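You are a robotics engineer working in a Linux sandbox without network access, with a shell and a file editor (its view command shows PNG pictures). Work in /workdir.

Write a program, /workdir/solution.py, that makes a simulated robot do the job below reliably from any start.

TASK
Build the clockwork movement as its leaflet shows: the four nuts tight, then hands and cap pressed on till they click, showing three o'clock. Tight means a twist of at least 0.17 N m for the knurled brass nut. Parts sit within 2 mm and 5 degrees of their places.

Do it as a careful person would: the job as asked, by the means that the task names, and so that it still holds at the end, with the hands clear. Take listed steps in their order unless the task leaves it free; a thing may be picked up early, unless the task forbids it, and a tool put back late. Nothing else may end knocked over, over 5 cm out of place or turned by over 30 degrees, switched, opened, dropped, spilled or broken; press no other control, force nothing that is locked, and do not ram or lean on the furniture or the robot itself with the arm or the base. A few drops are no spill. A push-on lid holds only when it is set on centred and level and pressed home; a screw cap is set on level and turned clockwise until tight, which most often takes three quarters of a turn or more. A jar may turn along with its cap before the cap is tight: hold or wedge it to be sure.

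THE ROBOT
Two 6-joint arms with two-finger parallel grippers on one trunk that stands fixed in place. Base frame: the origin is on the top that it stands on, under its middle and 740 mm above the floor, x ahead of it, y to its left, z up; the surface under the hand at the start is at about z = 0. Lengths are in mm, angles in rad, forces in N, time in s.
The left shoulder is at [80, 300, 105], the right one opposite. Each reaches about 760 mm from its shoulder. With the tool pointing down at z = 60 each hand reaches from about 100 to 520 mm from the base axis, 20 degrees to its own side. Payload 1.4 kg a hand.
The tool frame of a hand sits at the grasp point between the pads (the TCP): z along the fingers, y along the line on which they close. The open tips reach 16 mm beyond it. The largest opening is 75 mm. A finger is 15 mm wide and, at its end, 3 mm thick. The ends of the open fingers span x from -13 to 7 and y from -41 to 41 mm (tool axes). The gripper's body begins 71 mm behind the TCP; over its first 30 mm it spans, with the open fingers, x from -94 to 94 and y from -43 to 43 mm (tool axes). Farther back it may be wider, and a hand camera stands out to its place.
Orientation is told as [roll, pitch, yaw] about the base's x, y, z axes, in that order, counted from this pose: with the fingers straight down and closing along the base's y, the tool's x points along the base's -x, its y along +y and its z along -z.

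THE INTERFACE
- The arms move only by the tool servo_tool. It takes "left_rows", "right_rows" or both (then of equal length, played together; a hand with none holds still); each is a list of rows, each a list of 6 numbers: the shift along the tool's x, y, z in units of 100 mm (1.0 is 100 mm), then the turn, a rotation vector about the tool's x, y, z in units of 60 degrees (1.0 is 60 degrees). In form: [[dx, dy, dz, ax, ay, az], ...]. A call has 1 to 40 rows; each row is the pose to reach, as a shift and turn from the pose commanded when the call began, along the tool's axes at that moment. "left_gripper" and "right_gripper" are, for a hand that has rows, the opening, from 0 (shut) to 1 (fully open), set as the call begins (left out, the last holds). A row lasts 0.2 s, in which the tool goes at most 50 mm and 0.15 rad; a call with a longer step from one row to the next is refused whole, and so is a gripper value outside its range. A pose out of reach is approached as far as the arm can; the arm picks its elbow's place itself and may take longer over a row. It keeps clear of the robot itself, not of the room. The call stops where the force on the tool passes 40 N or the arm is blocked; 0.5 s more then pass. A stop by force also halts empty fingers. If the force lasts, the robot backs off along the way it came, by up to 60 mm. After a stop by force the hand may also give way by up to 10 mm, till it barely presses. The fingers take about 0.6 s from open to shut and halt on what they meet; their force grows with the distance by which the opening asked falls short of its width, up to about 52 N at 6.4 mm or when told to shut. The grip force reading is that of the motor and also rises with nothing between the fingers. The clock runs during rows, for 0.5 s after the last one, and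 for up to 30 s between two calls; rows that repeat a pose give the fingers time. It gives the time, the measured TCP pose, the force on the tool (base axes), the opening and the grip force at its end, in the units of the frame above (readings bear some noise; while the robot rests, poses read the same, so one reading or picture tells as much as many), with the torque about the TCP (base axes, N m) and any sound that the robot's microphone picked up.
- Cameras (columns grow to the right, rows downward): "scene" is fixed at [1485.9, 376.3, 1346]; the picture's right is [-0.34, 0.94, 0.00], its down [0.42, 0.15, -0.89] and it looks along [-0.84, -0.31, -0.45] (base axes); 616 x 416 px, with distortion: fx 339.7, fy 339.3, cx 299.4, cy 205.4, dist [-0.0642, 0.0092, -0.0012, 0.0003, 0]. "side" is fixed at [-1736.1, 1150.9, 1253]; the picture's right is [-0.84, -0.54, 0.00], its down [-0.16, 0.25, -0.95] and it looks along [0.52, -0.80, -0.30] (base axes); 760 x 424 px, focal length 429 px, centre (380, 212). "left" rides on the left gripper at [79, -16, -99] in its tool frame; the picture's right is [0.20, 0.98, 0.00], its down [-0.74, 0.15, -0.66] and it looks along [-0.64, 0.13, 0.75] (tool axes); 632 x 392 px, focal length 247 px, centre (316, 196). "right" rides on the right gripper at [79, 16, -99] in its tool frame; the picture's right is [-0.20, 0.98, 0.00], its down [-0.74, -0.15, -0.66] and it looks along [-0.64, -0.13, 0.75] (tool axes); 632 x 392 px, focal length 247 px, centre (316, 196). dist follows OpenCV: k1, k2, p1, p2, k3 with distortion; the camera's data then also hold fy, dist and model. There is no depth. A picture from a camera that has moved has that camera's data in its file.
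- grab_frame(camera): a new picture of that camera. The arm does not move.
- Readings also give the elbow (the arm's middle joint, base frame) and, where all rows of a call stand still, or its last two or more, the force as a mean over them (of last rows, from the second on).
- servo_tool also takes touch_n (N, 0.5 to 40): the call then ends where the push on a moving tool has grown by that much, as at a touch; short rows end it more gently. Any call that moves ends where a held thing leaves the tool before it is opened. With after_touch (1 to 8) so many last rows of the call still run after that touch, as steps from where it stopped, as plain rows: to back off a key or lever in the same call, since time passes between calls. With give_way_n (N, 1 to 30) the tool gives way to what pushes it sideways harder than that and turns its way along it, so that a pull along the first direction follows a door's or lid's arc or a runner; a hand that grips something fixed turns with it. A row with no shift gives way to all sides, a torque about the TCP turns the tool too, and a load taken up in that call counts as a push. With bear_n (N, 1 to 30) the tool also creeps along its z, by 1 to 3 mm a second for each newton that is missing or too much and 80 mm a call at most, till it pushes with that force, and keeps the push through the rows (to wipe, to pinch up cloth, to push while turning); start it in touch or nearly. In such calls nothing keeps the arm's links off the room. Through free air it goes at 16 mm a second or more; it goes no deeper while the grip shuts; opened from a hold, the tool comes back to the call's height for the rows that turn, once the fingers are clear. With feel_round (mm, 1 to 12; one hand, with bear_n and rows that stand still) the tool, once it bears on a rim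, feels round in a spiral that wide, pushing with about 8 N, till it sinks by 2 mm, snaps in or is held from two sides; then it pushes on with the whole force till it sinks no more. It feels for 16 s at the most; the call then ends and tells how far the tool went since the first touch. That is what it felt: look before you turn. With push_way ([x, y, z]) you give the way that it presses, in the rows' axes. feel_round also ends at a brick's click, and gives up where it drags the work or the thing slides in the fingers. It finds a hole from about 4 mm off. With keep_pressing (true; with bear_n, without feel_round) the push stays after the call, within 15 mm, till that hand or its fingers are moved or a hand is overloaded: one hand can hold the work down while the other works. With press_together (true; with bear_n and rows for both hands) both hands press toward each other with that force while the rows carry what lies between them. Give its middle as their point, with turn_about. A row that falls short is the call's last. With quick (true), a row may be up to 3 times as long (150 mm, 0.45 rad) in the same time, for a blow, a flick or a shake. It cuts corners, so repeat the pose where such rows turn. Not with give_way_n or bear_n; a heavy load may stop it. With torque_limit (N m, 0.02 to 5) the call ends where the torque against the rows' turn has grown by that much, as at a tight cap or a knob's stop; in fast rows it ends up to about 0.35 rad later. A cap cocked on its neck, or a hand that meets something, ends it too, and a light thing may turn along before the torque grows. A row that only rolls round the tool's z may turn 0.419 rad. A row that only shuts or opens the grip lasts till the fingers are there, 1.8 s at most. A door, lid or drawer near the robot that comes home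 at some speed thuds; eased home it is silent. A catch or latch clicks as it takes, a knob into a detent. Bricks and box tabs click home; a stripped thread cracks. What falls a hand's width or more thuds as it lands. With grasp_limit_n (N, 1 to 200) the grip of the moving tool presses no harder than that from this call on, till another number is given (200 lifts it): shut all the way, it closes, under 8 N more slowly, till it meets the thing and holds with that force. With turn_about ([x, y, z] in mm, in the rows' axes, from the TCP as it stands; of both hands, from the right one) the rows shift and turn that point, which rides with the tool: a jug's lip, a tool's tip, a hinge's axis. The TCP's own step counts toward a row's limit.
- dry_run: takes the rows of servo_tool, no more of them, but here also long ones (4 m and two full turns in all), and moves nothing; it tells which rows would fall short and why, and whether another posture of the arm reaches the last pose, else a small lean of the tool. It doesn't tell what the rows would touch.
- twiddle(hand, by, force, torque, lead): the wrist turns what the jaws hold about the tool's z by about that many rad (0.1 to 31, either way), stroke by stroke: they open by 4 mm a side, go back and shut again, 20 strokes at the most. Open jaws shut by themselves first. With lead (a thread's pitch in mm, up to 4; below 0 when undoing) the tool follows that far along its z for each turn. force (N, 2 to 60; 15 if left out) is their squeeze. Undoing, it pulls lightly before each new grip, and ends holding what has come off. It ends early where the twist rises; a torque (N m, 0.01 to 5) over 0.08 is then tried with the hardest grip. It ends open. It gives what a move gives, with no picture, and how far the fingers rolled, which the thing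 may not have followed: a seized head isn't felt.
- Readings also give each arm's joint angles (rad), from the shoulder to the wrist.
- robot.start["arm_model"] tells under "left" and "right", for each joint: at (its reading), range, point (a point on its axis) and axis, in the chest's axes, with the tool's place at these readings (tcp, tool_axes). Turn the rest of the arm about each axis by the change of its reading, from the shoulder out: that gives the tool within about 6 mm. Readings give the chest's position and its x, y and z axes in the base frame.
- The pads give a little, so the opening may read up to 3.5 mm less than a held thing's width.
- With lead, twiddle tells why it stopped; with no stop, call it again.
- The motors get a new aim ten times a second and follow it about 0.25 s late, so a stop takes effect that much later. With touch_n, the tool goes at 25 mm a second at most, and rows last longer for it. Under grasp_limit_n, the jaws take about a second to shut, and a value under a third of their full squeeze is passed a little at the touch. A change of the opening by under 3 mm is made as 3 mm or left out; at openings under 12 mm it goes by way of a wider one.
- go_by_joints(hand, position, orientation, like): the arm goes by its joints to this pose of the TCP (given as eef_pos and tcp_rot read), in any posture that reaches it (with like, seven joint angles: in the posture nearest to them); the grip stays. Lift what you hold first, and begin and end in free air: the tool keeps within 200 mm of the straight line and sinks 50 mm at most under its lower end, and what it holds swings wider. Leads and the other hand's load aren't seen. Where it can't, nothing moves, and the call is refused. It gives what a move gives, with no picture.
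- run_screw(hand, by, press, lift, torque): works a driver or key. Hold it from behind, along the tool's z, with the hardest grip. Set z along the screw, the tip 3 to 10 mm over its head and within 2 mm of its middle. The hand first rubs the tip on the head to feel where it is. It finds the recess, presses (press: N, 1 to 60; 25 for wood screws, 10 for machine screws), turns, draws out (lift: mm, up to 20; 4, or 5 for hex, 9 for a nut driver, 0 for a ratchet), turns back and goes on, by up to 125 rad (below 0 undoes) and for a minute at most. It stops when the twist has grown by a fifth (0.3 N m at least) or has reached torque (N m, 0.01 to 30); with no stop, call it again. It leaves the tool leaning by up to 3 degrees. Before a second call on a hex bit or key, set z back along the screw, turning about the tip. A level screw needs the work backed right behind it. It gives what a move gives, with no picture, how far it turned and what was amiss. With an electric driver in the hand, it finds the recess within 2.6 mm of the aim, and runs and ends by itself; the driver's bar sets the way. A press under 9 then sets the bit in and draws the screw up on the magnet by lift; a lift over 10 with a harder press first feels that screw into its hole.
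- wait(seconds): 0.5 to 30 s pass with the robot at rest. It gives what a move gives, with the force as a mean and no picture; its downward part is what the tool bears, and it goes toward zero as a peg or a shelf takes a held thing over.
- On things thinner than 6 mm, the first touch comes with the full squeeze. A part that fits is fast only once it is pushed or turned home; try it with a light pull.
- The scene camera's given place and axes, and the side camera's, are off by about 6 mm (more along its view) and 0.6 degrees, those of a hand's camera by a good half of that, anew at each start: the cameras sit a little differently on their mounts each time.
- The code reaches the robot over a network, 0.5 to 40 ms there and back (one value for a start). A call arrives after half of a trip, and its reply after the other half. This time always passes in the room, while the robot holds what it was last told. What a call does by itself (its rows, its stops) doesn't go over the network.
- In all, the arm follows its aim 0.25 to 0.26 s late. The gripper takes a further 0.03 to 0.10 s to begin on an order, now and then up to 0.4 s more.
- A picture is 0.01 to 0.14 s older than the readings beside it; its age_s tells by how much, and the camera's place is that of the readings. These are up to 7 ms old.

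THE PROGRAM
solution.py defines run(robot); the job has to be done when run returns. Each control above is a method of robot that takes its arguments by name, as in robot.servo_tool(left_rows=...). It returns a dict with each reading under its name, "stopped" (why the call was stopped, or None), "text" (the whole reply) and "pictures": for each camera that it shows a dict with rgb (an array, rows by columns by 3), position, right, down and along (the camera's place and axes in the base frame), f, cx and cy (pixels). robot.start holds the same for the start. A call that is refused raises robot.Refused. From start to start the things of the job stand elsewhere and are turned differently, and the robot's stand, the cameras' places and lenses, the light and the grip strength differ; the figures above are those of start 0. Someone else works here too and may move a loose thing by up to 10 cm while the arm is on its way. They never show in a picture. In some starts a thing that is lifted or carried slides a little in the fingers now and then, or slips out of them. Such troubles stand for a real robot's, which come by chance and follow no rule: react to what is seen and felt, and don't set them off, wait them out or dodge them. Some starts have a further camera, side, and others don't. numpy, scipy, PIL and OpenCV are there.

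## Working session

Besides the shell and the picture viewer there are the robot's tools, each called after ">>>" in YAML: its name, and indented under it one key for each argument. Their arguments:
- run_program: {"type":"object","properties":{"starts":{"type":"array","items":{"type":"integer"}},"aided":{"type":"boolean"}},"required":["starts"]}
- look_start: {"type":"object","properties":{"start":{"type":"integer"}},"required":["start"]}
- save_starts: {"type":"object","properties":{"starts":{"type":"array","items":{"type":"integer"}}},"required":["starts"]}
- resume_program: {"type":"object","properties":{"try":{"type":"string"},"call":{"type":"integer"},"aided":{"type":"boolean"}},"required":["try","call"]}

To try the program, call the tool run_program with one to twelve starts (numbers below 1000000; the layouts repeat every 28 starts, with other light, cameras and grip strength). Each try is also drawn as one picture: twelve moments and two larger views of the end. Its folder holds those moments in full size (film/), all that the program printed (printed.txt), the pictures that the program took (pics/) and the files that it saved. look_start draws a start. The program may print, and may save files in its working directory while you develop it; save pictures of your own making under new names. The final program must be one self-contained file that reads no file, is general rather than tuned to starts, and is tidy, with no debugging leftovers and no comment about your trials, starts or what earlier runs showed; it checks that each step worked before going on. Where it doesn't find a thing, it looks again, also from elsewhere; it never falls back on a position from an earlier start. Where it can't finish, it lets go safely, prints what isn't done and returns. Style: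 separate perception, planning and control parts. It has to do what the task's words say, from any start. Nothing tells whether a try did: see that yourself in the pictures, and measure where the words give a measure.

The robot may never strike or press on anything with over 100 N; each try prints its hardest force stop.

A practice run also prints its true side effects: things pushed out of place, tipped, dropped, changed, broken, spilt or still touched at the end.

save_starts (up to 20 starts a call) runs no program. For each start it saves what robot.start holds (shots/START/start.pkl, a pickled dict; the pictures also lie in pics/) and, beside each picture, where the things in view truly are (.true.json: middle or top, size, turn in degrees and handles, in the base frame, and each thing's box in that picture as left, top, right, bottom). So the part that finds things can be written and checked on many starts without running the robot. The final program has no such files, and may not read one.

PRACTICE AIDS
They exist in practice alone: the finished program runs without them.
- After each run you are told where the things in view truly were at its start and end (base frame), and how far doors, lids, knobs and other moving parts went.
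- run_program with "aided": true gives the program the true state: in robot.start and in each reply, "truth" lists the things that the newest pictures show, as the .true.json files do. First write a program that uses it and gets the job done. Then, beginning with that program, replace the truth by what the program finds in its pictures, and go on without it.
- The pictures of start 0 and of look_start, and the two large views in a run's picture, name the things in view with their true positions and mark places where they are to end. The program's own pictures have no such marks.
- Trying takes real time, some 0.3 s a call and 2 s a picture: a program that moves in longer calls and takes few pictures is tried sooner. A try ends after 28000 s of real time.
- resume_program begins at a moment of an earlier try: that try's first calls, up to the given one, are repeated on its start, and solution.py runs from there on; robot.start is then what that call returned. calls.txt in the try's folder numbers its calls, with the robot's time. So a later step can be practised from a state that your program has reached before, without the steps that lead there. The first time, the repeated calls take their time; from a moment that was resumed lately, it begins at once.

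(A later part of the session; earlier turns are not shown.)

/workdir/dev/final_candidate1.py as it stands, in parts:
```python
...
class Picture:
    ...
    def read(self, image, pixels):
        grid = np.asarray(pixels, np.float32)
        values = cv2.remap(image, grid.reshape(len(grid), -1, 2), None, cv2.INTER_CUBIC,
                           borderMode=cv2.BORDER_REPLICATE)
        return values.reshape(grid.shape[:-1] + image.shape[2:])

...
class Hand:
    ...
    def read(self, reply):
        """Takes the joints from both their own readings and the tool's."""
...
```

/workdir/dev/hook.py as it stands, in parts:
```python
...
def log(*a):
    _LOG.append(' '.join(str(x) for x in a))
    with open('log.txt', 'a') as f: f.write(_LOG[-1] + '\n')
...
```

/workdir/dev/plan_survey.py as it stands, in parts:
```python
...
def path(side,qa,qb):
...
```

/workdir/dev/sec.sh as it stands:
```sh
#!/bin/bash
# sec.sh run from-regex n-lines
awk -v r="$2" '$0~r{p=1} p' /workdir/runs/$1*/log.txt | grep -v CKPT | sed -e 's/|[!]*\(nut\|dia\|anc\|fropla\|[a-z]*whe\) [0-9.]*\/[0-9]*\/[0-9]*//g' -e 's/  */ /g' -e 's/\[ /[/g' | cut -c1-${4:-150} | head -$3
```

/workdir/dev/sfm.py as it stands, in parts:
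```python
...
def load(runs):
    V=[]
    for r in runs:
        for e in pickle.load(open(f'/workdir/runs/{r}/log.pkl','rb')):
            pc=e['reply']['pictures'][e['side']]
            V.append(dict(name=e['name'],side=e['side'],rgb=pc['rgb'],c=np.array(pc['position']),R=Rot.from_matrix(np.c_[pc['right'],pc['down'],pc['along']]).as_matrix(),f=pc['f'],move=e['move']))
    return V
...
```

```bash
cd /workdir/runs; for d in 031_* 035_*; do echo "== $d"; awk '/^front plate/{p=1} /^nut/{p=0} p' $d/log.txt | grep -E "^front|held|true: fr|travel|width" | sed -e 's/|[!]*\(nut\|dia\|anc\|minhan\|houhan\|cap\|[a-z]*whe\) [0-9.]*\/[0-9]*\/[0-9]*//g' -e 's/  */ /g' -e 's/\[ /[/g' | cut -c1-130 | sed -n '1p;3,8p'; done | head -200
```

```text
== 031_start215
front plate right room 9.0 tilt 0.32 score 13.3 hd 330 [404. -307. 14.]
 width 19.8 [0.6 0.2 -0.3 | -0.2 0.0 0.1]
 look 176 right held [2.1 0.1 -0.7 | -1.9 -0.2 -6.2]|fropla 0.72/388/4
 true: frontpl [398, -311, 32, -59, 2]
 travel 178 spare 2.0 [-1.0 -1.0 -11.0 | -1.2 1.4 0.3]
 look 179 right held [2.0 0.2 -0.7 | -1.8 -0.2 -6.3]|bacpla 0.74/156/16|fropla 0.67/388/0
 true: frontpl [327, 57, 125, -94, 2]
== 031_start216
front plate right room 9.0 tilt 0.48 score 12.6 hd 150 [402. -257. 14.]
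 width 19.8 [0.7 0.7 0.6 | -0.2 -0.1 0.2]
 look 172 right held [0.8 0.0 0.8 | -1.1 -1.7 -1.8]|fropla 0.66/396/0
 true: frontpl [384, -260, 29, -99, 2]
 travel 174 spare 0.8 [-4.7 -2.6 -10.4 | -1.6 1.3 0.1]
 look 175 right held [0.9 -0.0 0.8 | -3.0 -1.7 -6.3]|bacpla 0.50/119/11|!!fropla 0.33/391/35|NEAR fropla True 0.58
 true: frontpl [338, 101, 126, -79, 2]
== 031_start218
front plate right room 9.0 tilt 0.40 score 13.2 hd 315 [392. -249. 14.]
 width 20.4 [1.0 1.0 -0.6 | -0.1 -0.3 0.3]
 look 159 right held [3.9 0.1 -2.4 | 0.1 0.0 1.1]|fropla 0.72/428/7
 true: frontpl [371, -259, 33, -89, 3]
 travel 161 spare 0.3 [-0.7 0.1 -22.8 | -2.3 2.0 0.1]
 look 162 right held [3.9 0.3 -2.5 | 0.1 0.0 1.1]|bacpla 0.65/116/8|fropla 0.74/428/0
 true: frontpl [302, 105, 114, -81, 3]
== 031_start220
front plate right room 9.0 tilt 0.40 score 13.0 hd 135 [458. -299. 14.]
 width 20.4 [1.6 0.8 -0.3 | 0.1 -0.3 0.2]
 look 185 right held [3.3 -0.2 -1.5 | 0.5 0.3 0.9]|fropla 0.59/430/2
 true: frontpl [448, -303, 29, -107, 3]
 travel 187 spare 2.0 [-1.1 -3.1 -9.2 | -1.6 1.5 0.1]
 look 188 right held [3.7 -0.2 -1.8 | 0.4 0.2 1.0]|bacpla 0.55/127/14|fropla 0.64/430/0
 true: frontpl [379, 57, 126, -88, 2]
== 031_start222
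front plate right room 9.0 tilt 0.40 score 12.7 hd 315 [408. -268. 14.]
 width 20.3 [0.5 0.6 0.4 | 0.3 -0.2 0.2]
 look 163 right held [2.0 -0.0 -0.0 | 0.1 0.3 0.5]|fropla 0.75/429/1
 true: frontpl [408, -259, 31, -68, 3]
 travel 165 spare 2.0 [-2.5 -3.5 -9.2 | -1.5 1.5 0.6]
 look 166 right held [2.1 0.1 -0.5 | 0.1 -0.0 0.4]|bacpla 0.56/136/9|fropla 0.71/428/1
 true: frontpl [283, 108, 126, -89, 2]
== 031_start227
front plate right room 9.0 tilt 0.40 score 13.0 hd 315 [374. -259. 14.]
 width 20.3 [1.0 2.1 -0.0 | -0.1 -0.2 0.2]
 look 170 right held [3.1 -0.2 -0.9 | 0.1 -0.1 1.0]|fropla 0.71/452/1
 true: frontpl [372, -250, 31, -85, 3]
 travel 172 spare 2.0 [-5.1 -2.1 -6.8 | -1.2 1.4 0.5]
 look 173 right held [4.1 -0.1 1.1 | 0.8 -1.8 2.0]|bacpla 0.64/135/16|!!fropla 0.72/444/25|NEAR fropla True 0.72
 true: frontpl [309, 107, 126, -87, 0]
== 031_start228
== 031_start229
front plate right room 9.0 tilt 0.40 score 13.1 hd 330 [344. -253. 14.]
 width 19.8 [1.3 -0.2 0.2 | 0.0 -0.4 0.2]
 look 175 right held [0.9 -0.2 0.1 | -2.8 -0.4 -7.3]|fropla 0.62/391/3
 true: frontpl [323, -254, 33, -79, 2] platere [331, -252, 7, -84, 0]
 travel 177 spare 2.0 [-0.6 -0.6 -12.5 | -1.2 1.2 0.5]
 look 178 right held [1.0 -0.3 0.1 | -2.8 -0.4 -7.2]|bacpla 0.63/164/11|fropla 0.66/392/0
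 true: frontpl [287, 103, 124, -89, 2]
== 031_start230
front plate right room 9.0 tilt 0.40 score 13.0 hd 330 [423. -273. 14.]
 width 19.8 [0.3 -0.4 0.4 | -0.0 -0.0 0.3]
 look 179 right held [1.6 -0.3 0.3 | -2.3 -0.6 -6.4]|fropla 0.63/427/4
 true: frontpl [419, -271, 29, -77, 2]
 travel 181 spare 1.7 [-3.2 -2.3 -9.1 | -1.1 1.7 0.4]
 look 182 right held [1.6 -0.3 -0.1 | -2.8 -1.1 -6.2]|bacpla 0.56/177/9|fropla 0.62/427/2
 true: frontpl [304, 103, 126, -84, 2]
== 031_start231
front plate right room 9.0 tilt 0.40 score 12.5 hd 120 [432. -249. 14.]
 width 19.8 [0.4 0.6 -0.1 | 0.0 -0.0 0.2]
 look 216 right held [1.0 0.0 -0.1 | 0.2 -0.2 0.5]|fropla 0.78/434/0
 true: frontpl [419, -253, 31, -96, 2]
 travel 218 spare 2.0 [-1.9 -4.4 -11.4 | -2.2 1.5 0.3]
 look 219 right held [0.7 -0.1 -0.1 | 0.4 -0.8 0.9]|bacpla 0.64/192/7|fropla 0.74/434/2
 true: frontpl [309, 111, 126, -90, 2]
== 031_start232
front plate right room 9.0 tilt 0.40 score 12.9 hd 315 [325. -268. 14.]
 width 20.4 [-0.3 0.7 0.2 | 0.3 -0.2 0.5]
 look 159 right held [1.2 -0.1 0.3 | 0.1 0.6 0.4]|fropla 0.69/420/0
 true: frontpl [327, -269, 35, -77, 3]
 travel 161 spare 2.0 [-4.1 -3.2 -10.2 | -1.6 1.6 0.6]
 look 162 right held [0.8 -0.1 -0.1 | 0.2 -0.9 0.5]|bacpla 0.62/118/12|fropla 0.73/414/0
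 true: frontpl [325, 97, 126, -89, 1]
== 031_start233
front plate right room 9.0 tilt 0.48 score 12.3 hd 330 [397. -255. 14.]
 width 20.0 [0.6 0.5 1.1 | 0.2 -0.4 0.2]
 look 178 right held [1.7 -0.4 0.6 | -0.2 -0.0 -0.9]|fropla 0.68/404/0
 true: frontpl [383, -249, 29, -80, 3]
 travel 180 spare 0.8 [-5.0 -3.2 -9.8 | -1.6 1.5 0.4]
 look 181 right held [1.8 -0.4 0.3 | -3.0 -3.2 -6.1]|!!bacpla 0.37/96/7|!!fropla 0.22/398/18|NEAR bacpla False 0.39|NEAR fropla Tr
 true: frontpl [325, 109, 126, -84, 1]
== 035_start227
front plate right room 9.0 tilt 0.40 score 13.0 hd 315 [374. -259. 14.]
 width 20.3 [1.4 0.6 -1.0 | 0.2 -0.4 -0.1]
 look 176 right held [3.5 -0.2 -1.9 | -0.0 0.2 0.6]|fropla 0.70/449/5
 true: frontpl [372, -251, 32, -85, 3]
 travel 178 spare 2.0 [-2.2 -2.8 -10.0 | -1.5 1.3 0.1]
 look 179 right held [3.7 -0.2 -2.3 | 0.2 -0.2 0.5]|bacpla 0.62/140/13|fropla 0.73/449/1
 true: frontpl [312, 106, 126, -86, 2]
== 035_start228
front plate right room 9.0 tilt 0.40 score 12.7 hd 120 [348. -258. 14.]
 width 19.8 [0.5 0.3 0.6 | 0.2 -0.3 -0.1]
 look 264 right held [1.6 0.1 0.2 | -0.1 0.1 0.3]|fropla 0.77/437/0
 true: frontpl [328, -269, 34, -94, 2]
 travel 266 spare 2.0 [-0.5 -3.0 -12.0 | -1.6 1.8 0.4]
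 look 267 right held [1.3 0.0 -0.1 | 0.2 -0.6 0.6]|bacpla 0.64/188/10|fropla 0.75/435/3
 true: frontpl [308, 103, 126, -89, 2]
== 035_start240
front plate right room 9.0 tilt 0.40 score 13.1 hd 315 [403. -247. 14.]
 width 20.4 [1.5 0.8 0.3 | 0.1 -0.5 0.2]
 look 169 right held [3.7 -0.1 -1.3 | 0.2 0.3 0.9]|fropla 0.70/419/4
 true: frontpl [395, -251, 30, -88, 3]
 travel 171 spare 0.2 [-2.9 -1.1 -11.0 | -1.8 1.7 0.5]
 look 172 right held [3.7 -0.1 -2.1 | 0.2 -0.2 1.0]|bacpla 0.51/107/7|fropla 0.73/414/3
 true: frontpl [308, 106, 126, -87, 2]
== 035_start241
front plate right room 9.0 tilt 0.48 score 12.7 hd 150 [379. -259. 14.]
 width 19.8 [0.3 0.4 0.9 | -0.4 -0.1 0.2]
 look 185 right held [1.2 -0.2 0.5 | -3.5 -2.0 -6.9]|fropla 0.66/440/0
 true: frontpl [377, -258, 30, -100, 1]
 travel 187 spare 1.9 [-4.9 -0.1 -11.1 | -1.7 1.5 0.5]
 look 188 right held [1.0 -0.1 0.4 | -3.7 -2.5 -6.7]|bacpla 0.65/172/9|fropla 0.67/437/2
 true: frontpl [336, 104, 126, -83, 2]
== 035_start242
front plate right room 9.0 tilt 0.40 score 12.8 hd 330 [437. -259. 14.]
 width 19.8 [1.7 0.8 0.5 | 0.4 -0.6 -0.1]
 look 238 right held [1.5 0.1 0.0 | -2.4 0.3 -6.3]|fropla 0.65/421/2
 true: frontpl [421, -265, 31, -58, 2]
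 travel 240 spare 2.0 [-1.3 0.0 -16.3 | -1.7 1.7 0.2]
 look 241 right held [3.6 0.1 6.7 | -2.8 -0.1 -6.4]|!!bacpla 0.36/115/17|!!fropla 0.32/422/53|NEAR bacpla False 0.49|NEAR fropla T
 true: frontpl [291, 104, 109, -82, 3]
== 035_start243
front plate right room 9.0 tilt 0.32 score 13.3 hd 330 [404. -307. 14.]
 width 19.7 [-0.1 -0.0 0.6 | -0.0 0.1 0.1]
 look 174 right held [0.9 -0.1 0.9 | 0.1 -0.0 0.1]|fropla 0.67/375/0
 true: frontpl [398, -310, 32, -65, 2]
 travel 176 spare 2.0 [-2.0 -0.7 -13.3 | -1.4 1.7 0.3]
 look 177 right held [0.6 -0.0 0.9 | 0.2 -0.0 0.0]|bacpla 0.59/92/22|fropla 0.64/374/0
 true: frontpl [326, 57, 123, -93, 3]
== 035_start244
front plate right room 9.0 tilt 0.48 score 12.6 hd 150 [402. -258. 14.]
 width 19.8 [0.1 0.7 0.5 | -0.2 -0.3 -0.0]
 look 191 right held [0.2 -0.3 1.1 | -3.7 -0.5 -7.0]|fropla 0.58/446/3
 true: frontpl [385, -259, 30, -94, 2] platere [395, -259, 7, -98, 0]
 travel 193 spare 2.0 [-1.2 0.4 -19.1 | -2.2 1.8 0.5]
 look 194 right held [2.5 -0.3 7.1 | -3.7 -0.6 -7.0]|bacpla 0.50/136/12|!!fropla 0.54/441/116|NEAR fropla True 0.57
 true: frontpl [341, 105, 110, -84, 3]
== 035_start245
front plate right room 9.0 tilt 0.40 score 12.9 hd 330 [416. -249. 14.]
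 width 19.9 [1.4 -0.3 0.3 | 0.3 -0.2 0.3]
 look 169 right held [1.4 -0.2 -0.2 | 0.3 0.2 -0.1]|fropla 0.72/384/1
 true: frontpl [397, -261, 31, -79, 3]
 travel 171 spare 1.0 [-2.8 -5.5 -9.7 | -1.7 1.5 0.4]
 look 172 right held [1.3 -0.1 -0.2 | -2.6 -5.4 -6.7]|bacpla 0.52/106/7|!!fropla 0.22/375/16|NEAR fropla True 0.70
 true: frontpl [269, 102, 126, -77, 3]
== 035_start246
front plate right room 9.0 tilt 0.40 score 13.2 hd 315 [392. -249. 14.]
 width 20.4 [1.7 -0.3 -0.2 | 0.3 -0.4 0.1]
 look 168 right held [3.8 -0.0 -1.4 | 0.2 0.5 0.8]|fropla 0.70/462/7
 true: frontpl [372, -259, 32, -89, 3]
 travel 170 spare 2.0 [-0.2 -5.0 -11.1 | -1.6 1.5 0.2]
 look 171 right held [3.7 -0.1 -1.6 | 0.2 0.3 0.8]|bacpla 0.70/134/9|fropla 0.73/463/0
 true: frontpl [302, 100, 126, -81, 2]
== 035_start247
front plate right room 9.0 tilt 0.48 score 12.4 hd 330 [442. -289. 14.]
 width 19.7 [1.9 -0.2 0.4 | 0.1 -0.5 0.3]
 look 210 right held [2.8 -0.2 -0.6 | -2.6 -0.6 -5.8]|fropla 0.66/412/0
 true: frontpl [420, -301, 28, -79, 2]
 travel 212 spare 2.0 [-3.8 -0.8 -9.6 | -1.4 1.5 0.4]
 look 213 right held [2.7 -0.1 -0.7 | -2.6 -0.9 -5.9]|bacpla 0.56/130/11|fropla 0.68/416/0
 true: frontpl [381, 68, 127, -89, 2]
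== 035_start248
front plate right room 9.0 tilt 0.40 score 13.0 hd 135 [457. -300. 14.]
 width 20.5 [2.0 0.1 0.2 | 0.0 -0.7 0.2]
 look 181 right held [3.5 -0.0 -1.4 | 0.2 0.6 1.0]|fropla 0.63/436/3
 true: frontpl [450, -303, 29, -106, 3]
 travel 183 spare 2.0 [-0.6 -4.3 -9.8 | -1.1 1.5 0.3]
 look 184 right held [3.7 0.0 -1.9 | 0.1 0.3 1.0]|bacpla 0.57/129/11|fropla 0.66/431/1
 true: frontpl [379, 56, 126, -88, 2]
== 035_start249
front plate right room 9.0 tilt 0.32 score 13.3 hd 300 [455. -249. 14.]
 width 19.7 [1.2 1.0 -0.0 | 0.2 0.2 -0.1]
 look 179 right held [2.5 -0.1 -0.5 | 0.5 0.2 0.3]|fropla 0.59/432/1
 true: frontpl [444, -258, 29, -81, 2]
 travel 181 spare 2.0 [-1.1 -1.7 -8.0 | -1.0 1.2 0.5]
 look 182 right held [2.4 -0.2 -0.6 | 0.9 -0.8 0.9]|bacpla 0.49/195/33|fropla 0.60/436/5
 true: frontpl [282, 98, 126, -94, 1]
```

```bash
cd /workdir/runs; grep -n "houhan" 035_start243/log.txt | sed -e 's/look \([0-9]*\) \([a-z]*\).*[ |]\([+!]*houhan [0-9./]*\).*/\1 \2 \3/' | cut -c1-60 | head -40 | tr '\n' ';'; echo; grep -l "back plate is not" 0*/log.txt; cat /workdir/dev/use.py | head -40
```

```text
7:    15 right +houhan 0.55;9:    17 right houhan 0.59/88/7;10:    19 right houhan 0.49/117/12;11:    21 right houhan 0.50/117/6;31:    48 left houhan 0.49/117/6;51:    74 left houhan 0.46/118/5;55:    78 left houhan 0.47/118/3;78:    104 left houhan 0.46/118/3;93:    119 left houhan 0.51/116/2;96:    122 left houhan 0.52/116/3;101:    130 left houhan 0.48/117/4;104:    133 left houhan 0.51/116/1;127:    161 left !!houhan 0.34/43/5;132:    166 right !!houhan 0.39/108/14;136:    174 right !!houhan 0.40/107/11;143:    184 right !!houhan 0.05/40/1;200:    378 left houhan 0.51/117/4;204:    385 left houhan 0.50/117/3;219:    398 left houhan 0.48/116/4;234:    429 left houhan 0.46/104/4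;307:    618 left houhan 0.51/117/1;326:    659 left houhan 0.49/117/2;481:    888 right houhan 0.42/115/4;485:    894 right !!houhan 0.41/115/4;500:    910 left houhan 0.46/110/8;515:    944 left houhan 0.48/117/6;521:    949 right houhan 0.48/114/9;525:    956 right houhan 0.47/114/5;541:    972 right houhan 0.44/114/11;545:    980 right houhan ;548:    984 right houhan ;553:    993 right houhan ;560:    1001 right houhan 0.45/84/2;574:    1036 left houhan 0.57/88/3;579:    1043 left houhan 0.63/39/1;587:    1052 left houhan 0.73/59/1;599:    1065 left houhan 0.62/62/5;604:    1070 left houhan 0.88/41/1;614:    1081 left houhan 0.66/60/1;
031_start233/log.txt
035_start242/log.txt
import glob,pickle,sys,json
for _f in sorted(glob.glob('/workdir/dev/src/*.py')): exec(compile(open(_f).read(),_f,'exec'),globals())
np.set_printoptions(precision=3,suppress=True,linewidth=200)
def overlay(pic,outlines,scale=3,pad=15,box=None,rot=True):
    px=np.concatenate([o.pixels for o in outlines]) if outlines else np.zeros((0,2))
    if box is None:
        if len(px)==0: box=(0,0,632,392)
        else: box=(max(0,int(px[:,0].min())-pad),max(0,int(px[:,1].min())-pad),min(632,int(px[:,0].max())+pad),min(392,int(px[:,1].max())+pad))
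    x0,y0,x1,y1=box
    if scale>20: scale=scale/max(x1-x0,y1-y0)
    im=cv2.resize(pic.rgb[y0:y1,x0:x1],None,fx=scale,fy=scale,interpolation=cv2.INTER_CUBIC)
    for k,o in enumerate(outlines):
        for p,n in zip(o.pixels,o.normals):
            c=(p-[x0,y0]+0.5)*scale-0.5; t=np.array([-n[1],n[0]])*1.5
            cv2.line(im,tuple(np.rint((c-t)*8).astype(int).tolist()),tuple(np.rint((c+t)*8).astype(int).tolist()),[(0,255,255),(255,0,255),(0,255,0),(255,0,0)][k%4],1,cv2.LINE_AA,3)
    return im[::-1,::-1].copy() if rot else im
def sheet(ims,out='/tmp/a.png',width=1700):
    rows=[[]]
    for i in ims:
        if sum(j.shape[1]+3 for j in rows[-1])+i.shape[1]>width and rows[-1]: rows.append([])
        rows[-1].append(i)
    rows=[np.hstack([np.pad(i,((0,max(j.shape[0] for j in r)-i.shape[0]),(0,3),(0,0))) for i in r]) for r in rows]
    w=max(r.shape[1] for r in rows); cv2.imwrite(out,np.vstack([np.pad(r,((0,3),(0,w-r.shape[1]),(0,0))) for r in rows])[...,::-1])
def label(im,t): cv2.putText(im,str(t),(3,14),0,0.5,(255,255,255),3); cv2.putText(im,str(t),(3,14),0,0.5,(160,0,160),1); return im
NAMES={'back plate':'clock back plate','anchor':'blue steel anchor','front plate':'clock front plate','dial':'clock dial','nut':'knurled brass nut','hour hand':'short hour hand','minute hand':'long minute hand','cap':'domed brass cap'}
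def truth(n):
    T={}
    for f in glob.glob('/workdir/shots/%d/pics/*.true.json'%(n%28)):
        for t in json.load(open(f))['things']: T[(t['name'],tuple(t['centre']))]=t
    return list(T.values())
```

```bash
cd /workdir/runs/035_start243; python - <<'P'
import cv2,numpy as np
ims=[cv2.imread(f) for f in ('o015.jpg','o972.jpg','o980.jpg','o1001.jpg')]
ims=[cv2.resize(i,None,fx=0.66,fy=0.66,interpolation=cv2.INTER_AREA) for i in ims]
cv2.imwrite('/tmp/a.png',np.vstack([np.hstack(ims[:2]),np.hstack(ims[2:])]))
P
```

```text
(no output)
```

View /tmp/a.png

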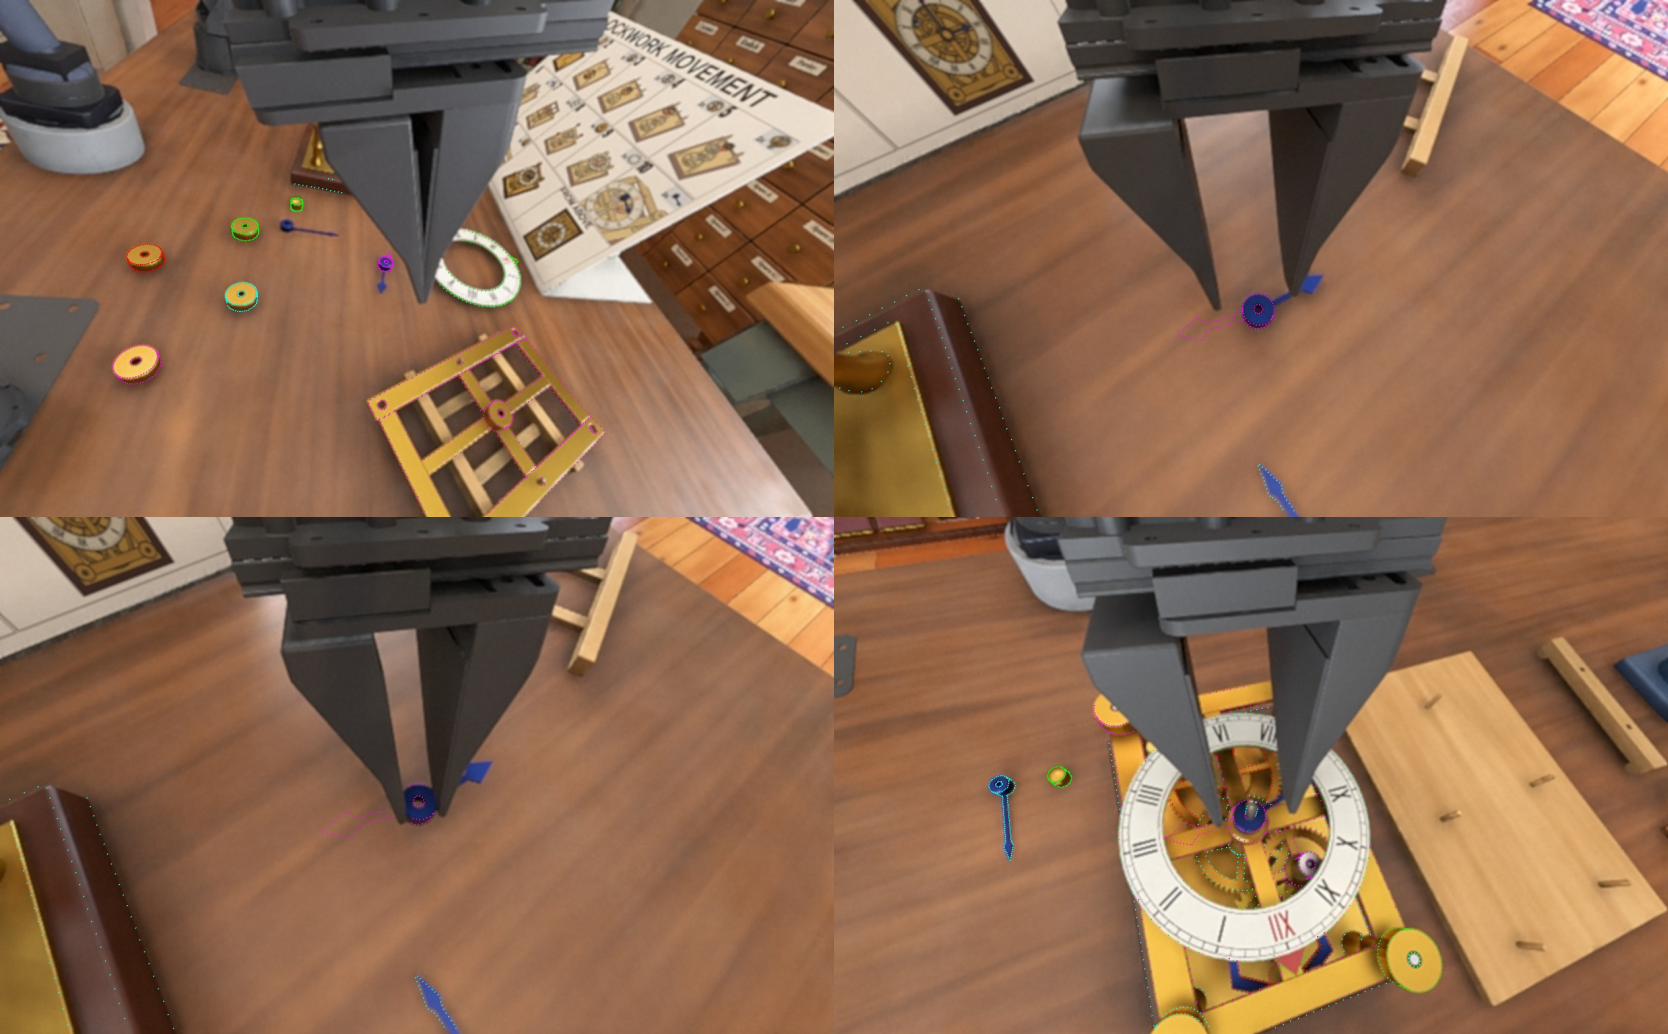

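```bash
cd /workdir/dev; n=$(grep -n "left the tool" /workdir/runs/035_start227/log.txt | head -1 | cut -d: -f1); sed -n "$((n-16)),\$p" /workdir/runs/035_start227/log.txt | grep -v CKPT | sed -e 's/|[!]*\(dia\|anc\|minhan\|houhan\|cap\|[a-z]*whe\) [0-9.]*\/[0-9]*\/[0-9]*//g' -e 's/  */ /g' -e 's/\[ /[/g' | cut -c1-170 | awk '/stroke [0-9]/{c++; if(c>9 && c%12) next} {print}' | head -70
```

```text
 dry row 22, 23, 24, 25, 26, 27, 28, row 22: the arm would meet the robot's body; short by 15.0 mm and 0.03
 dry row 24, 25, 26, 27, 28, 29, 30, row 24: the arm would meet the robot's body; short by 22.0 mm and 0.05
 dry row 20, 21, 22, 23 (row 20: the row 20: the arm would meet the robot's body; short by 30.0 mm and 0.05
 dry row 20, 21, 22, 23, 24, 25, 26, row 20: the arm would meet the robot's body; short by 39.0 mm and 0.03
 dry row 20, 21, 22 (row 20: the arm row 20: the arm would meet the robot's body; short by 35.0 mm and 0.05
 dry row 33, 34 (row 33: the arm wou row 33: the arm would meet the robot's body; short by 9.0 mm and 0.0 r
 dry row 34, 35, 36 (row 34: the arm row 34: the arm would meet the robot's body; short by 5.0 mm and 0.0 r
 dry row 34, 35 (row 34: the arm wou row 34: the arm would meet the robot's body; short by 4.0 mm and 0.0 r
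nut left room 8.9 tilt 0.08 score 15.9 hd 270 [126. -130. -0.]
 travel 297 spare 0.4 [-0.6 3.5 1.7 | 0.1 0.1 0.2]
 look 298 left houhan 0.85/115/9|nut 0.91/59/1|nut 0.88/99/5|nut 0.82/43/1
 settle 303 [-1.9 -1. 0.1] [-0.5 -1.5 2.3] [0.8 0.7 -4.1] [0.5 -0.4 1.5]
 at grip [0.5 -0.7 2.7 | -0.1 -0.0 -0.2]
 width 23.8 [-0.9 -1.2 -1.1 | -0.3 0.2 -0.2]
 look 308 left held [0.6 0.2 -2.2 | -0.1 0.3 -0.1]|nut 0.90/100/2|nut 0.87/57/3|nut 0.86/31/7
 true: brassnu [131, -128, 21, 0, 1]
 ! call 310 stopped in row 9 (left hand): the held thing left the tool; the commanded pose is now the measured one []
MISHAP 310 nut stopped in row 9 (left hand): the held thing left the tool; the commanded pose is now the measured one
 look 318 right bacpla 0.66/242/4|fropla 0.74/383/1
 true: brassnu [232, -101, 7, 0, 180] hourha [266, -85, 5, -57, 0]
 look 321 right bacpla 0.64/269/3|fropla 0.72/246/1|+nut 0.76
 dry row 24, 25, 26, 27, 28, 29 (row row 24: the arm would meet the robot's body; short by 20.0 mm and 0.0 
 dry row 23, 24, 25, 26, 27 (row 23: row 23: the arm would meet the robot's body; short by 14.0 mm and 0.0 
 dry row 34 (row 34: the arm would m row 34: the arm would meet the robot's body; short by 7.0 mm and 0.0 r
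 dry row 33, 34 (row 33: the arm wou row 33: the arm would meet the robot's body; short by 11.0 mm and 0.0 
 dry row 34, 35, 36 (row 34: the arm row 34: the arm would meet the robot's body; short by 7.0 mm and 0.0 r
 dry row 34, 35 (row 34: the arm wou row 34: the arm would meet the robot's body; short by 5.0 mm and 0.0 r
nut left room 9.0 tilt 0.08 score 15.7 hd 270 [116. -54. 0.]
 travel 396 spare 2.0 [1.7 2.2 2.5 | 0.1 -0.2 0.1]
 look 397 left dia 0.80/109/5|nut 0.81/101/24|nut 0.89/99/8
 settle 400 [-1.2 -1.6 0.6] [-0.6 -0.7 -0.4]
 at grip [-0.7 -0.5 0.2 | 0.0 0.0 -0.1]
 width 23.5 [-0.7 -0.2 -1.0 | -0.1 0.2 -0.2]
 look 404 left held [-0.5 0.2 -2.0 | -0.2 0.6 -0.1]|nut 0.80/100/6|nut 0.89/57/3
 true: brassnu [117, -53, 22, 0, 1]
 travel 406 spare 2.0 [-0.2 0.5 -0.2 | -0.4 -0.3 -0.2]
 look 407 left held [-0.3 0.1 -2.1 | -0.1 1.1 -0.6]|bacpla 0.50/131/3|fropla 0.72/200/11|nut 0.77/57/1
 true: brassnu [393, 168, 114, 0, 1]
 settle 412 [0. -0.6 -0.5] [0.8 -0.5 -0.6] [0.6 0.3 -0.2] [-0.2 0.3 -1.6] [-0.1 0.1 -0.9]
 gate 413 t 395 [1.0 0.4 -0.6 | -0.0 -0.1 -0.2] F [1.6 -0.9 2.6] w 23.5
 lowered 414 t 396 [1.0 0.3 -0.6 | -0.1 -0.3 -0.2] F [1.2 -1.2 1.8] w 23.5
 look 415 left held [-0.0 0.0 -2.3 | -0.3 1.8 -0.2]|bacpla 0.56/112/6|fropla 0.76/196/5|nut 0.77/57/2
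 true: brassnu [394, 168, 94, 0, 0]
 seated 415 t 396 [0.8 -0.1 -0.7 | 0.1 0.3 -0.7] F [1.2 -1.2 1.8] w 23.5
 look 418 left bacpla 0.56/111/8|fropla 0.74/188/4|nut 0.70/99/1
 released 418 t 399 [0.6 -0.3 -0.7 | -0.4 0.6 0.3] F [-0.7 0.8 -0.2] w 36.5
 tighten left stroke 3.36 tilt 0.08
 travel 420 spare 0.1 [0.1 2.4 0.9 | -0.3 -0.5 0.2]
 look 421 left bacpla 0.66/158/4|fropla 0.69/274/4|nut 0.67/99/0
 settle 423 [-0.8 -2.7 -0.2] [-0. 0.5 -1.1]
 stroke 426 True 3.36 tip [0.3 0.7 -2.1] [2. -1.9 1.2] [-0.01 -0.02 0.06] 23.8
 stroke 428 True 3.36 tip [-0.2 -0.9 -2.2] [4. -2.9 1. ] [0.11 0.34 0.07] 23.2
 stroke 430 True 3.36 tip [0.6 1.3 -1.6] [3.5 -2.8 2. ] [0.16 0.22 0.06] 23.8
 stroke 432 True 3.36 tip [0.1 0.4 -2.2] [1.3 -0.9 1.9] [-0.02 -0.06 0.05] 23.5
 stroke 434 True 3.36 tip [-0.1 0.2 -2.1] [1. -0.7 0.1] [-0.08 -0.28 0.02] 23.5
 stroke 436 True 3.36 tip [0.6 0.9 -1.9] [4.2 -1.2 2.5] [0.15 0.27 0.03] 23.8
 stroke 438 True 3.36 tip [-0.6 -1.1 -2.8] [3.1 -0.8 2.5] [0.17 0.41 0.04] 23.2
 stroke 440 True 3.36 tip [-0.4 -0.4 -2.8] [-2.4 0.3 -0.7] [-0.15 -0.23 0.01] 23.5
 stroke 446 True 3.36 tip [-0.1 -0.1 -1.4] [-2.6 0.6 0.8] [0. 0.08 0.06] 23.8
 look 453 left bacpla 0.66/159/1|fropla 0.69/271/5|nut 0.63/96/0
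 true: brassnu [394, 168, 89, 0, 0]
 nut at [80.07 51.93 80.44] turned 38.0 True
 dry row 25, 26, 27, 28 (row 25: the row 25: the arm would meet the robot's body; short by 10.0 mm and 0.0 
 dry row 26, 27, 28 (row 26: the arm row 26: the arm would meet the robot's body; short by 17.0 mm and 0.0 
 dry row 24, 25, 26, 27, 28 (row 24: row 24: the arm would meet the robot's body; short by 11.0 mm and 0.0 
 dry row 25, 26, 27 (row 25: the arm row 25: the arm would meet the robot's body; short by 10.0 mm and 0.0 
 dry row 19, 20, 21 (row 19: the arm row 19: the arm would meet the robot's body; short by 15.0 mm and 0.03
 dry row 20, 21, 22 (row 20: the arm row 20: the arm would meet the robot's body; short by 24.0 mm and 0.05
 dry row 19, 20, 21 (row 19: the arm row 19: the arm would meet the robot's body; short by 7.0 mm and 0.017
 dry row 19, 20, 21 (row 19: the arm row 19: the arm would meet the robot's body; short by 15.0 mm and 0.05
```

```bash
cd /workdir/dev; ./sec.sh 035_start247 "^cap" 52 170
```

```text
cap left room 6.8 tilt 0.16 score 13.1 hd 285 [291. -42. 0.]
 travel 857 spare 2.0 [1.7 1.8 4.4 | -0.8 -0.2 -0.2]
 look 858 left bacpla 0.54/101/9|cap 0.77/68/4
 settle 862 [-1.1 0.4 -0.3] [1.8 -1.3 0.7] [-0.4 -0.7 0.5]
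 at grip [-0.0 -2.1 1.3 | 0.0 0.0 0.1]
 width 12.9 [-1.5 -2.2 -0.6 | -0.3 0.2 0.1]
 look 867 left held [1.6 0.3 -1.2 | -1.0 -0.8 -1.1]|bacpla 0.49/97/25|cap 0.71/26/7
 true: brassca [287, -46, 20, -116, 1]
 ! call 869 stopped in row 7 (left hand): the held thing left the tool; the commanded pose is now the measured one []
MISHAP 869 cap stopped in row 7 (left hand): the held thing left the tool; the commanded pose is now the measured one
 look 875 left bacpla 0.48/78/2|minhan 0.58/118/4|houhan 0.70/94/5|+cap 0.52
 true: brassca [396, -24, 7, 165, 87]
cap right room 5.5 tilt 0.48 score 8.8 hd 270 [398. -15. -0.]
 travel 879 spare 2.0 [-0.3 -0.6 -0.2 | 0.1 -0.1 -0.5]
 look 880 right bacpla 0.60/236/6|!!cap 0.41/68/12|NEAR cap False 0.41
 look 881 right bacpla 0.61/236/5|+cap 0.39
 settle 884 [1. 2.1 2.3] [-1. -0.2 -0.6]
 at grip [-0.4 2.0 7.1 | 0.5 0.1 0.2]
MISHAP 885 cap something is in the fingers' way
cap right room 5.9 tilt -0.56 score 4.7 hd 75 [397. -13. 0.]
 travel 890 spare 2.0 [-1.8 -0.7 1.3 | 0.2 0.1 0.4]
 look 891 right bacpla 0.57/142/6|cap 0.47/55/1
 settle 893 [-0.5 -0.6 -0.1]
 at grip [1.4 -0.5 -0.3 | 0.0 0.1 -0.1]
 width 12.6 [1.6 -0.0 -0.6 | 0.4 -0.0 -0.1]
 look 897 right held [0.5 -1.0 -0.2 | 2.9 -2.1 -1.8]|bacpla 0.59/126/10|cap 0.65/32/5
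 true: brassca [394, -24, 22, -172, 88]
 travel 899 spare 2.0 [2.0 -0.3 -2.4 | 0.2 0.4 0.1]
 look 900 right held [1.5 -0.5 -0.3 | 3.7 -2.8 -2.1]|bacpla 0.76/108/10|minhan 0.62/70/4|houhan 0.89/42/2|cap 0.68/22/8
 true: brassca [388, 70, 136, -176, 86]
 settle 904 [-1.5 1.9 -3.9] [-0.1 -0.8 0.4] [-0.1 -0.9 0.2] [-0.2 0.1 -1. ]
 gate 905 t 1410 [0.2 0.3 8.3 | 0.8 -0.0 0.0] F [0.6 -0.3 2.2] w 12.6
 look 907 right held [1.3 0.1 -0.9 | 4.4 -4.3 -1.7]|bacpla 0.71/102/2|minhan 0.69/63/18|houhan 0.74/47/12|!!cap 0.66/16/0|NEAR cap False 0.69
 true: brassca [384, 72, 133, -179, 85]
 settle 908 [0.5 0.1 -0.6]
 gate 909 t 1416 [0.6 1.0 9.1 | 1.3 -0.0 0.2] F [0.5 0.5 2.7] w 12.6
 look 911 right held [1.3 0.1 -0.8 | 4.4 -4.3 -1.6]|bacpla 0.71/104/3|minhan 0.71/69/13|houhan 0.64/46/20|!!cap 0.72/15/1|NEAR cap False 0.76
 true: brassca [384, 72, 132, 177, 83]
 settle 916 [0.9 -0.1 0. ] [0.5 -0.9 0.5] [-0.1 1. 1.5] [-0.2 0.8 2.3] [0.1 -0.2 -0.5]
 gate 917 t 1429 [-1.0 1.6 9.1 | 1.7 -0.1 0.6] F [2.9 1.5 4. ] w 12.6
 stirred 919 t 1436 [0.0 0.3 8.7 | 1.6 -0.2 0.5] F [-1.6 -0.6 0.5] w 12.6
 look 921 right held [1.4 0.1 -1.0 | 4.4 -4.3 -1.6]|bacpla 0.75/92/4|minhan 0.65/70/27|houhan 0.71/53/17|!!cap 0.73/16/1|NEAR cap False 0.69
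 true: brassca [383, 72, 135, 176, 83]
 settle 923 [-1. -0.2 -0.2] [0. 0.2 0.8]
 gate 924 t 1443 [0.1 0.9 8.6 | 0.7 0.1 0.3] F [0.4 -0.6 2. ] w 12.6
 stirred 926 t 1450 [2.9 0.4 9.0 | 1.0 -0.3 0.0] F [-0.3 0. 0. ] w 12.6
 look 928 right held [2.3 3.6 -2.8 | 10.0 -12.2 -38.0]|bacpla 0.73/103/1|minhan 0.67/59/25|houhan 0.73/43/7|!!cap 0.41/25/13|NEAR cap True 0.76
 true: brassca [385, 71, 131, 177, 84]
MISHAP 928 cap the arm cannot get there
MISHAP 930 cap the arm cannot get there
MISHAP 931 cap the arm cannot get there
MISHAP 932 cap the arm cannot get there
```

```bash
cd /workdir/runs; grep -nE "^nut|true: .*brassnu.*180|nut at|tighten|MISH" 035_start227/log.txt | cut -c1-110 | tail -32; ls 035_start227/pics | tail -3; ls 035_start247/pics | tail -12 | tr '\n' ' '
```

```text
167:nut left  room 8.9 tilt 0.08 score 15.9 hd 270 [ 126. -130.   -0.]
176:MISHAP 310 nut stopped in row 9 (left hand): the held thing left the tool; the commanded pose is now the m
179:      true: brassnu [232, -101, 7, 0, 180] hourha [266, -85, 5, -57, 0]
187:nut left  room 9.0 tilt 0.08 score 15.7 hd 270 [116. -54.   0.]
206:  tighten left stroke 3.36 tilt 0.08
225:    nut at [80.07 51.93 80.44] turned 38.0 True
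235:nut left  room 7.9 tilt 0.24 score 13.2 hd 285 [ 205. -178.    0.]
254:  tighten left stroke 3.08 tilt 0.16
274:    nut at [ 80.02 -51.88  79.86] turned 38.3 True
295:nut left  room 9.0 tilt 0.00 score 16.7 hd 255 [ 226. -106.   -1.]
313:      true: brassnu [235, 158, 89, 0, 180]
315:  tighten left stroke 3.36 tilt 0.00
337:    nut at [-79.68  51.9   78.26] turned 57.1 False
338:  tighten left stroke 3.36 tilt 0.00
360:    nut at [-79.8   51.94  78.56] turned 57.1 False
361:  tighten left stroke 3.36 tilt 0.00
383:    nut at [-80.06  52.06  78.58] turned 57.1 False
384:  tighten left stroke 3.36 tilt 0.00
406:    nut at [-80.23  52.29  78.18] turned 57.1 False
407:  tighten left stroke 3.36 tilt 0.00
429:    nut at [-79.52  51.8   78.5 ] turned 57.1 False
430:  tighten left stroke 3.36 tilt 0.00
452:    nut at [-79.71  51.85  78.63] turned 57.1 False
921_left.png
964_left.json
964_left.png
958_right.json 958_right.png 962_right.json 962_right.png 969_right.json 969_right.png 973_right.json 973_right.png 983_right.json 983_right.png 990_right.json 990_right.png 
```

```bash
cd /workdir/runs; python - <<'P'
import cv2,numpy as np,glob,re
def crop(f,c=(316,250),r=75,s=2.7):
    im=cv2.imread(f); x,y=c
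    im=im[max(0,y-r):y+r,max(0,x-r):x+r][::-1,::-1]
    im=cv2.resize(im,(405,405),interpolation=cv2.INTER_CUBIC); cv2.putText(im,f.split('/')[-1],(3,14),0,0.5,(255,255,255),1); return im
L=open('035_start227/log.txt').read().split('\n')
ns=[re.match(r'\s*look (\d+) (\w+)',l).groups() for l in L[295:315] if l.strip().startswith('look')]
print(ns)
fs=['035_start227/pics/%03d_%s.png'%(int(n),s) for n,s in ns][:4]
fs+=['035_start247/pics/%03d_right.png'%n for n in (858+22,891,897,900)]
ims=[crop(f,(316,150),60) for f in fs]
cv2.imwrite('/tmp/a.png',np.vstack([np.hstack(ims[:4]),np.hstack(ims[4:])]))
P
```

```text
[('620', 'left'), ('629', 'left'), ('632', 'left'), ('638', 'left'), ('641', 'left')][ WARN:0@0.007] global loadsave.cpp:275 findDecoder imread_('035_start227/pics/620_left.png'): can't open/read file: check file path/integrity
Traceback (most recent call last):
  File "<stdin>", line 11, in <module>
  File "<stdin>", line 4, in crop
TypeError: 'NoneType' object is not subscriptable
```

View /tmp/a.png

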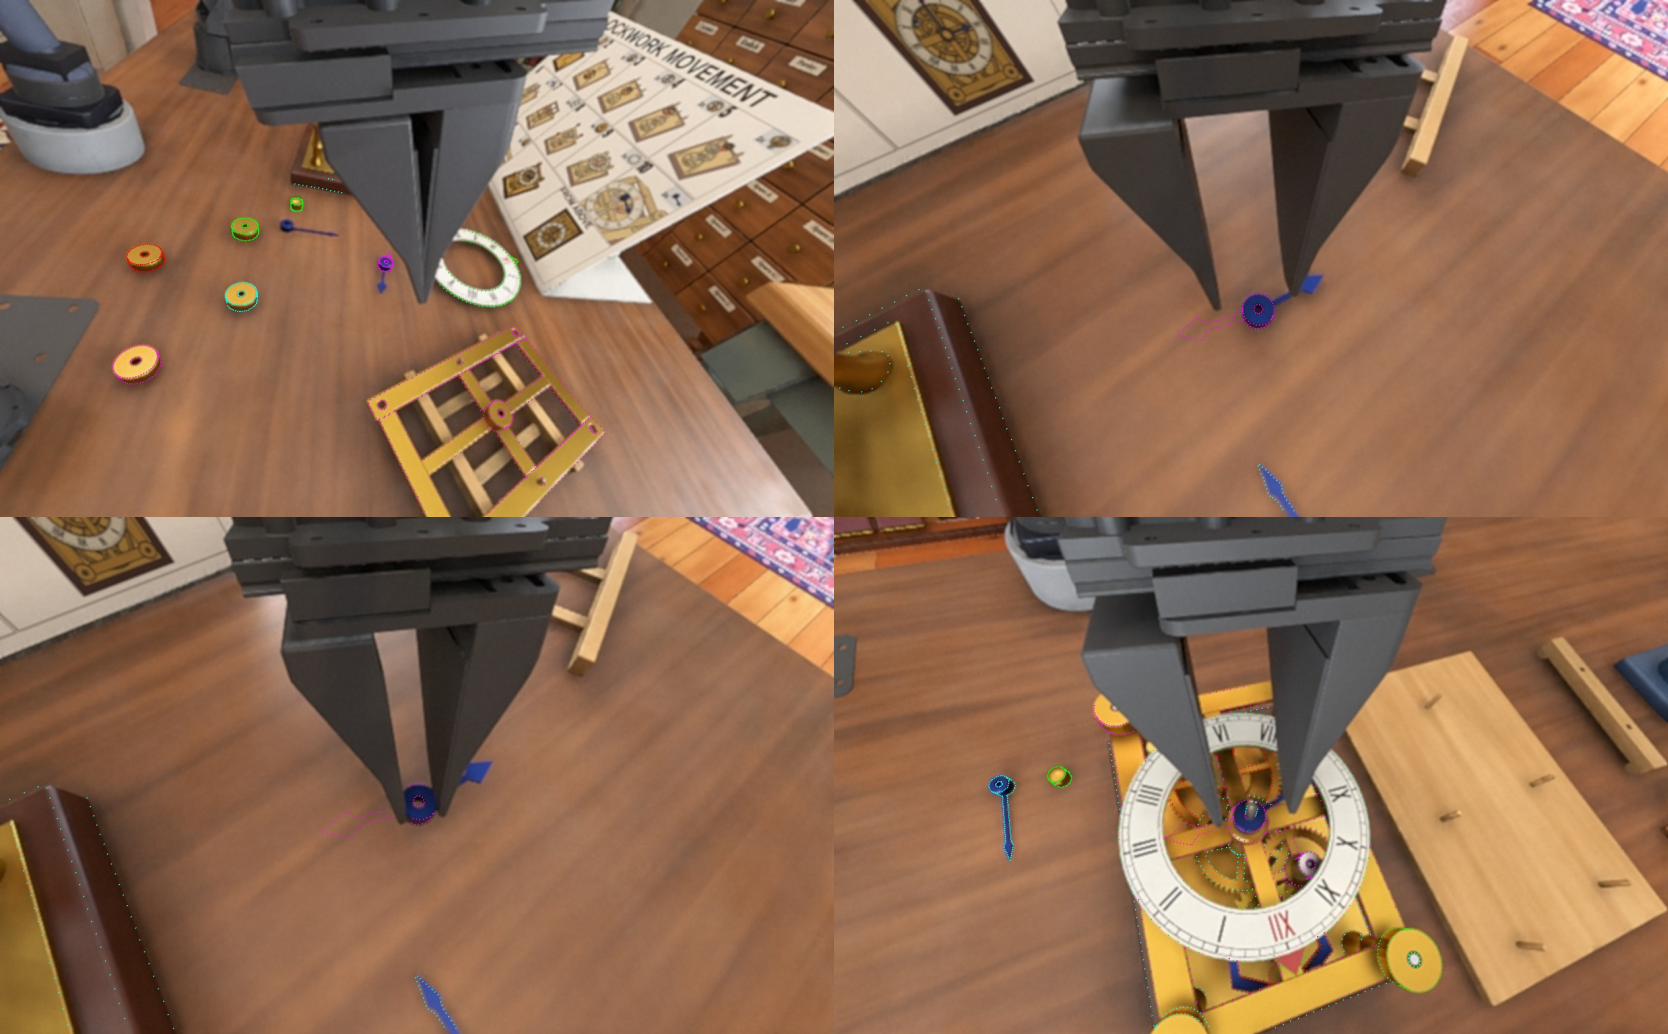

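```bash
cd /workdir/runs; cat > /workdir/dev/pics.py <<'P'
import cv2,numpy as np,glob,re,pickle,os
def picmap(run):
    calls=pickle.load(open('/workdir/runs/%s/calls.pkl'%run,'rb'))
    ns=[c[0] for c in calls if c[1]=='grab_frame']
    fs=sorted([f for f in glob.glob('/workdir/runs/%s/pics/*.png'%run) if not os.path.basename(f).startswith('000')],key=lambda f:int(os.path.basename(f).split('_')[0]))
    return ns,fs
def crop(f,c=(316,150),r=60,size=405):
    im=cv2.imread(f); x,y=c
    im=im[max(0,y-r):y+r,max(0,x-r):x+r][::-1,::-1]
    im=cv2.resize(im,(size,size),interpolation=cv2.INTER_CUBIC); cv2.putText(im,f.split('/')[-1],(3,14),0,0.5,(255,255,255),1); return im
P
python - <<'P'
exec(open('/workdir/dev/pics.py').read())
for r in ('035_start227','035_start247'):
    ns,fs=picmap(r); print(len(ns),len(fs),ns[-5:],[os.path.basename(f) for f in fs[-5:]])
P
head -5 035_start227/calls.txt; tail -3 035_start227/calls.txt
```

```text
81 81 [810, 813, 852, 855, 896] ['874_left.png', '877_left.png', '918_left.png', '921_left.png', '964_left.png']
110 110 [900, 907, 911, 921, 928] ['962_right.png', '969_right.png', '973_right.png', '983_right.png', '990_right.png']
1 2.2 s servo_tool
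2 4.9 s servo_tool
3 4.9 s grab_frame
4 10.3 s servo_tool
5 10.3 s grab_frame
896 2121.8 s grab_frame
897 2122.3 s dry_run
898 2129.6 s servo_tool
```

```bash
cd /workdir/runs; python - <<'P'
exec(open('/workdir/dev/pics.py').read())
a=dict(zip(*picmap('035_start227'))); b=dict(zip(*picmap('035_start247')))
ims=[crop(a[n],(316,150),60) for n in (397,620,629,641)]+[crop(b[n],(316,150),60) for n in (858,880,891,897)]
cv2.imwrite('/tmp/a.png',np.vstack([np.hstack(ims[:4]),np.hstack(ims[4:])]))
P
```

```text
(no output)
```

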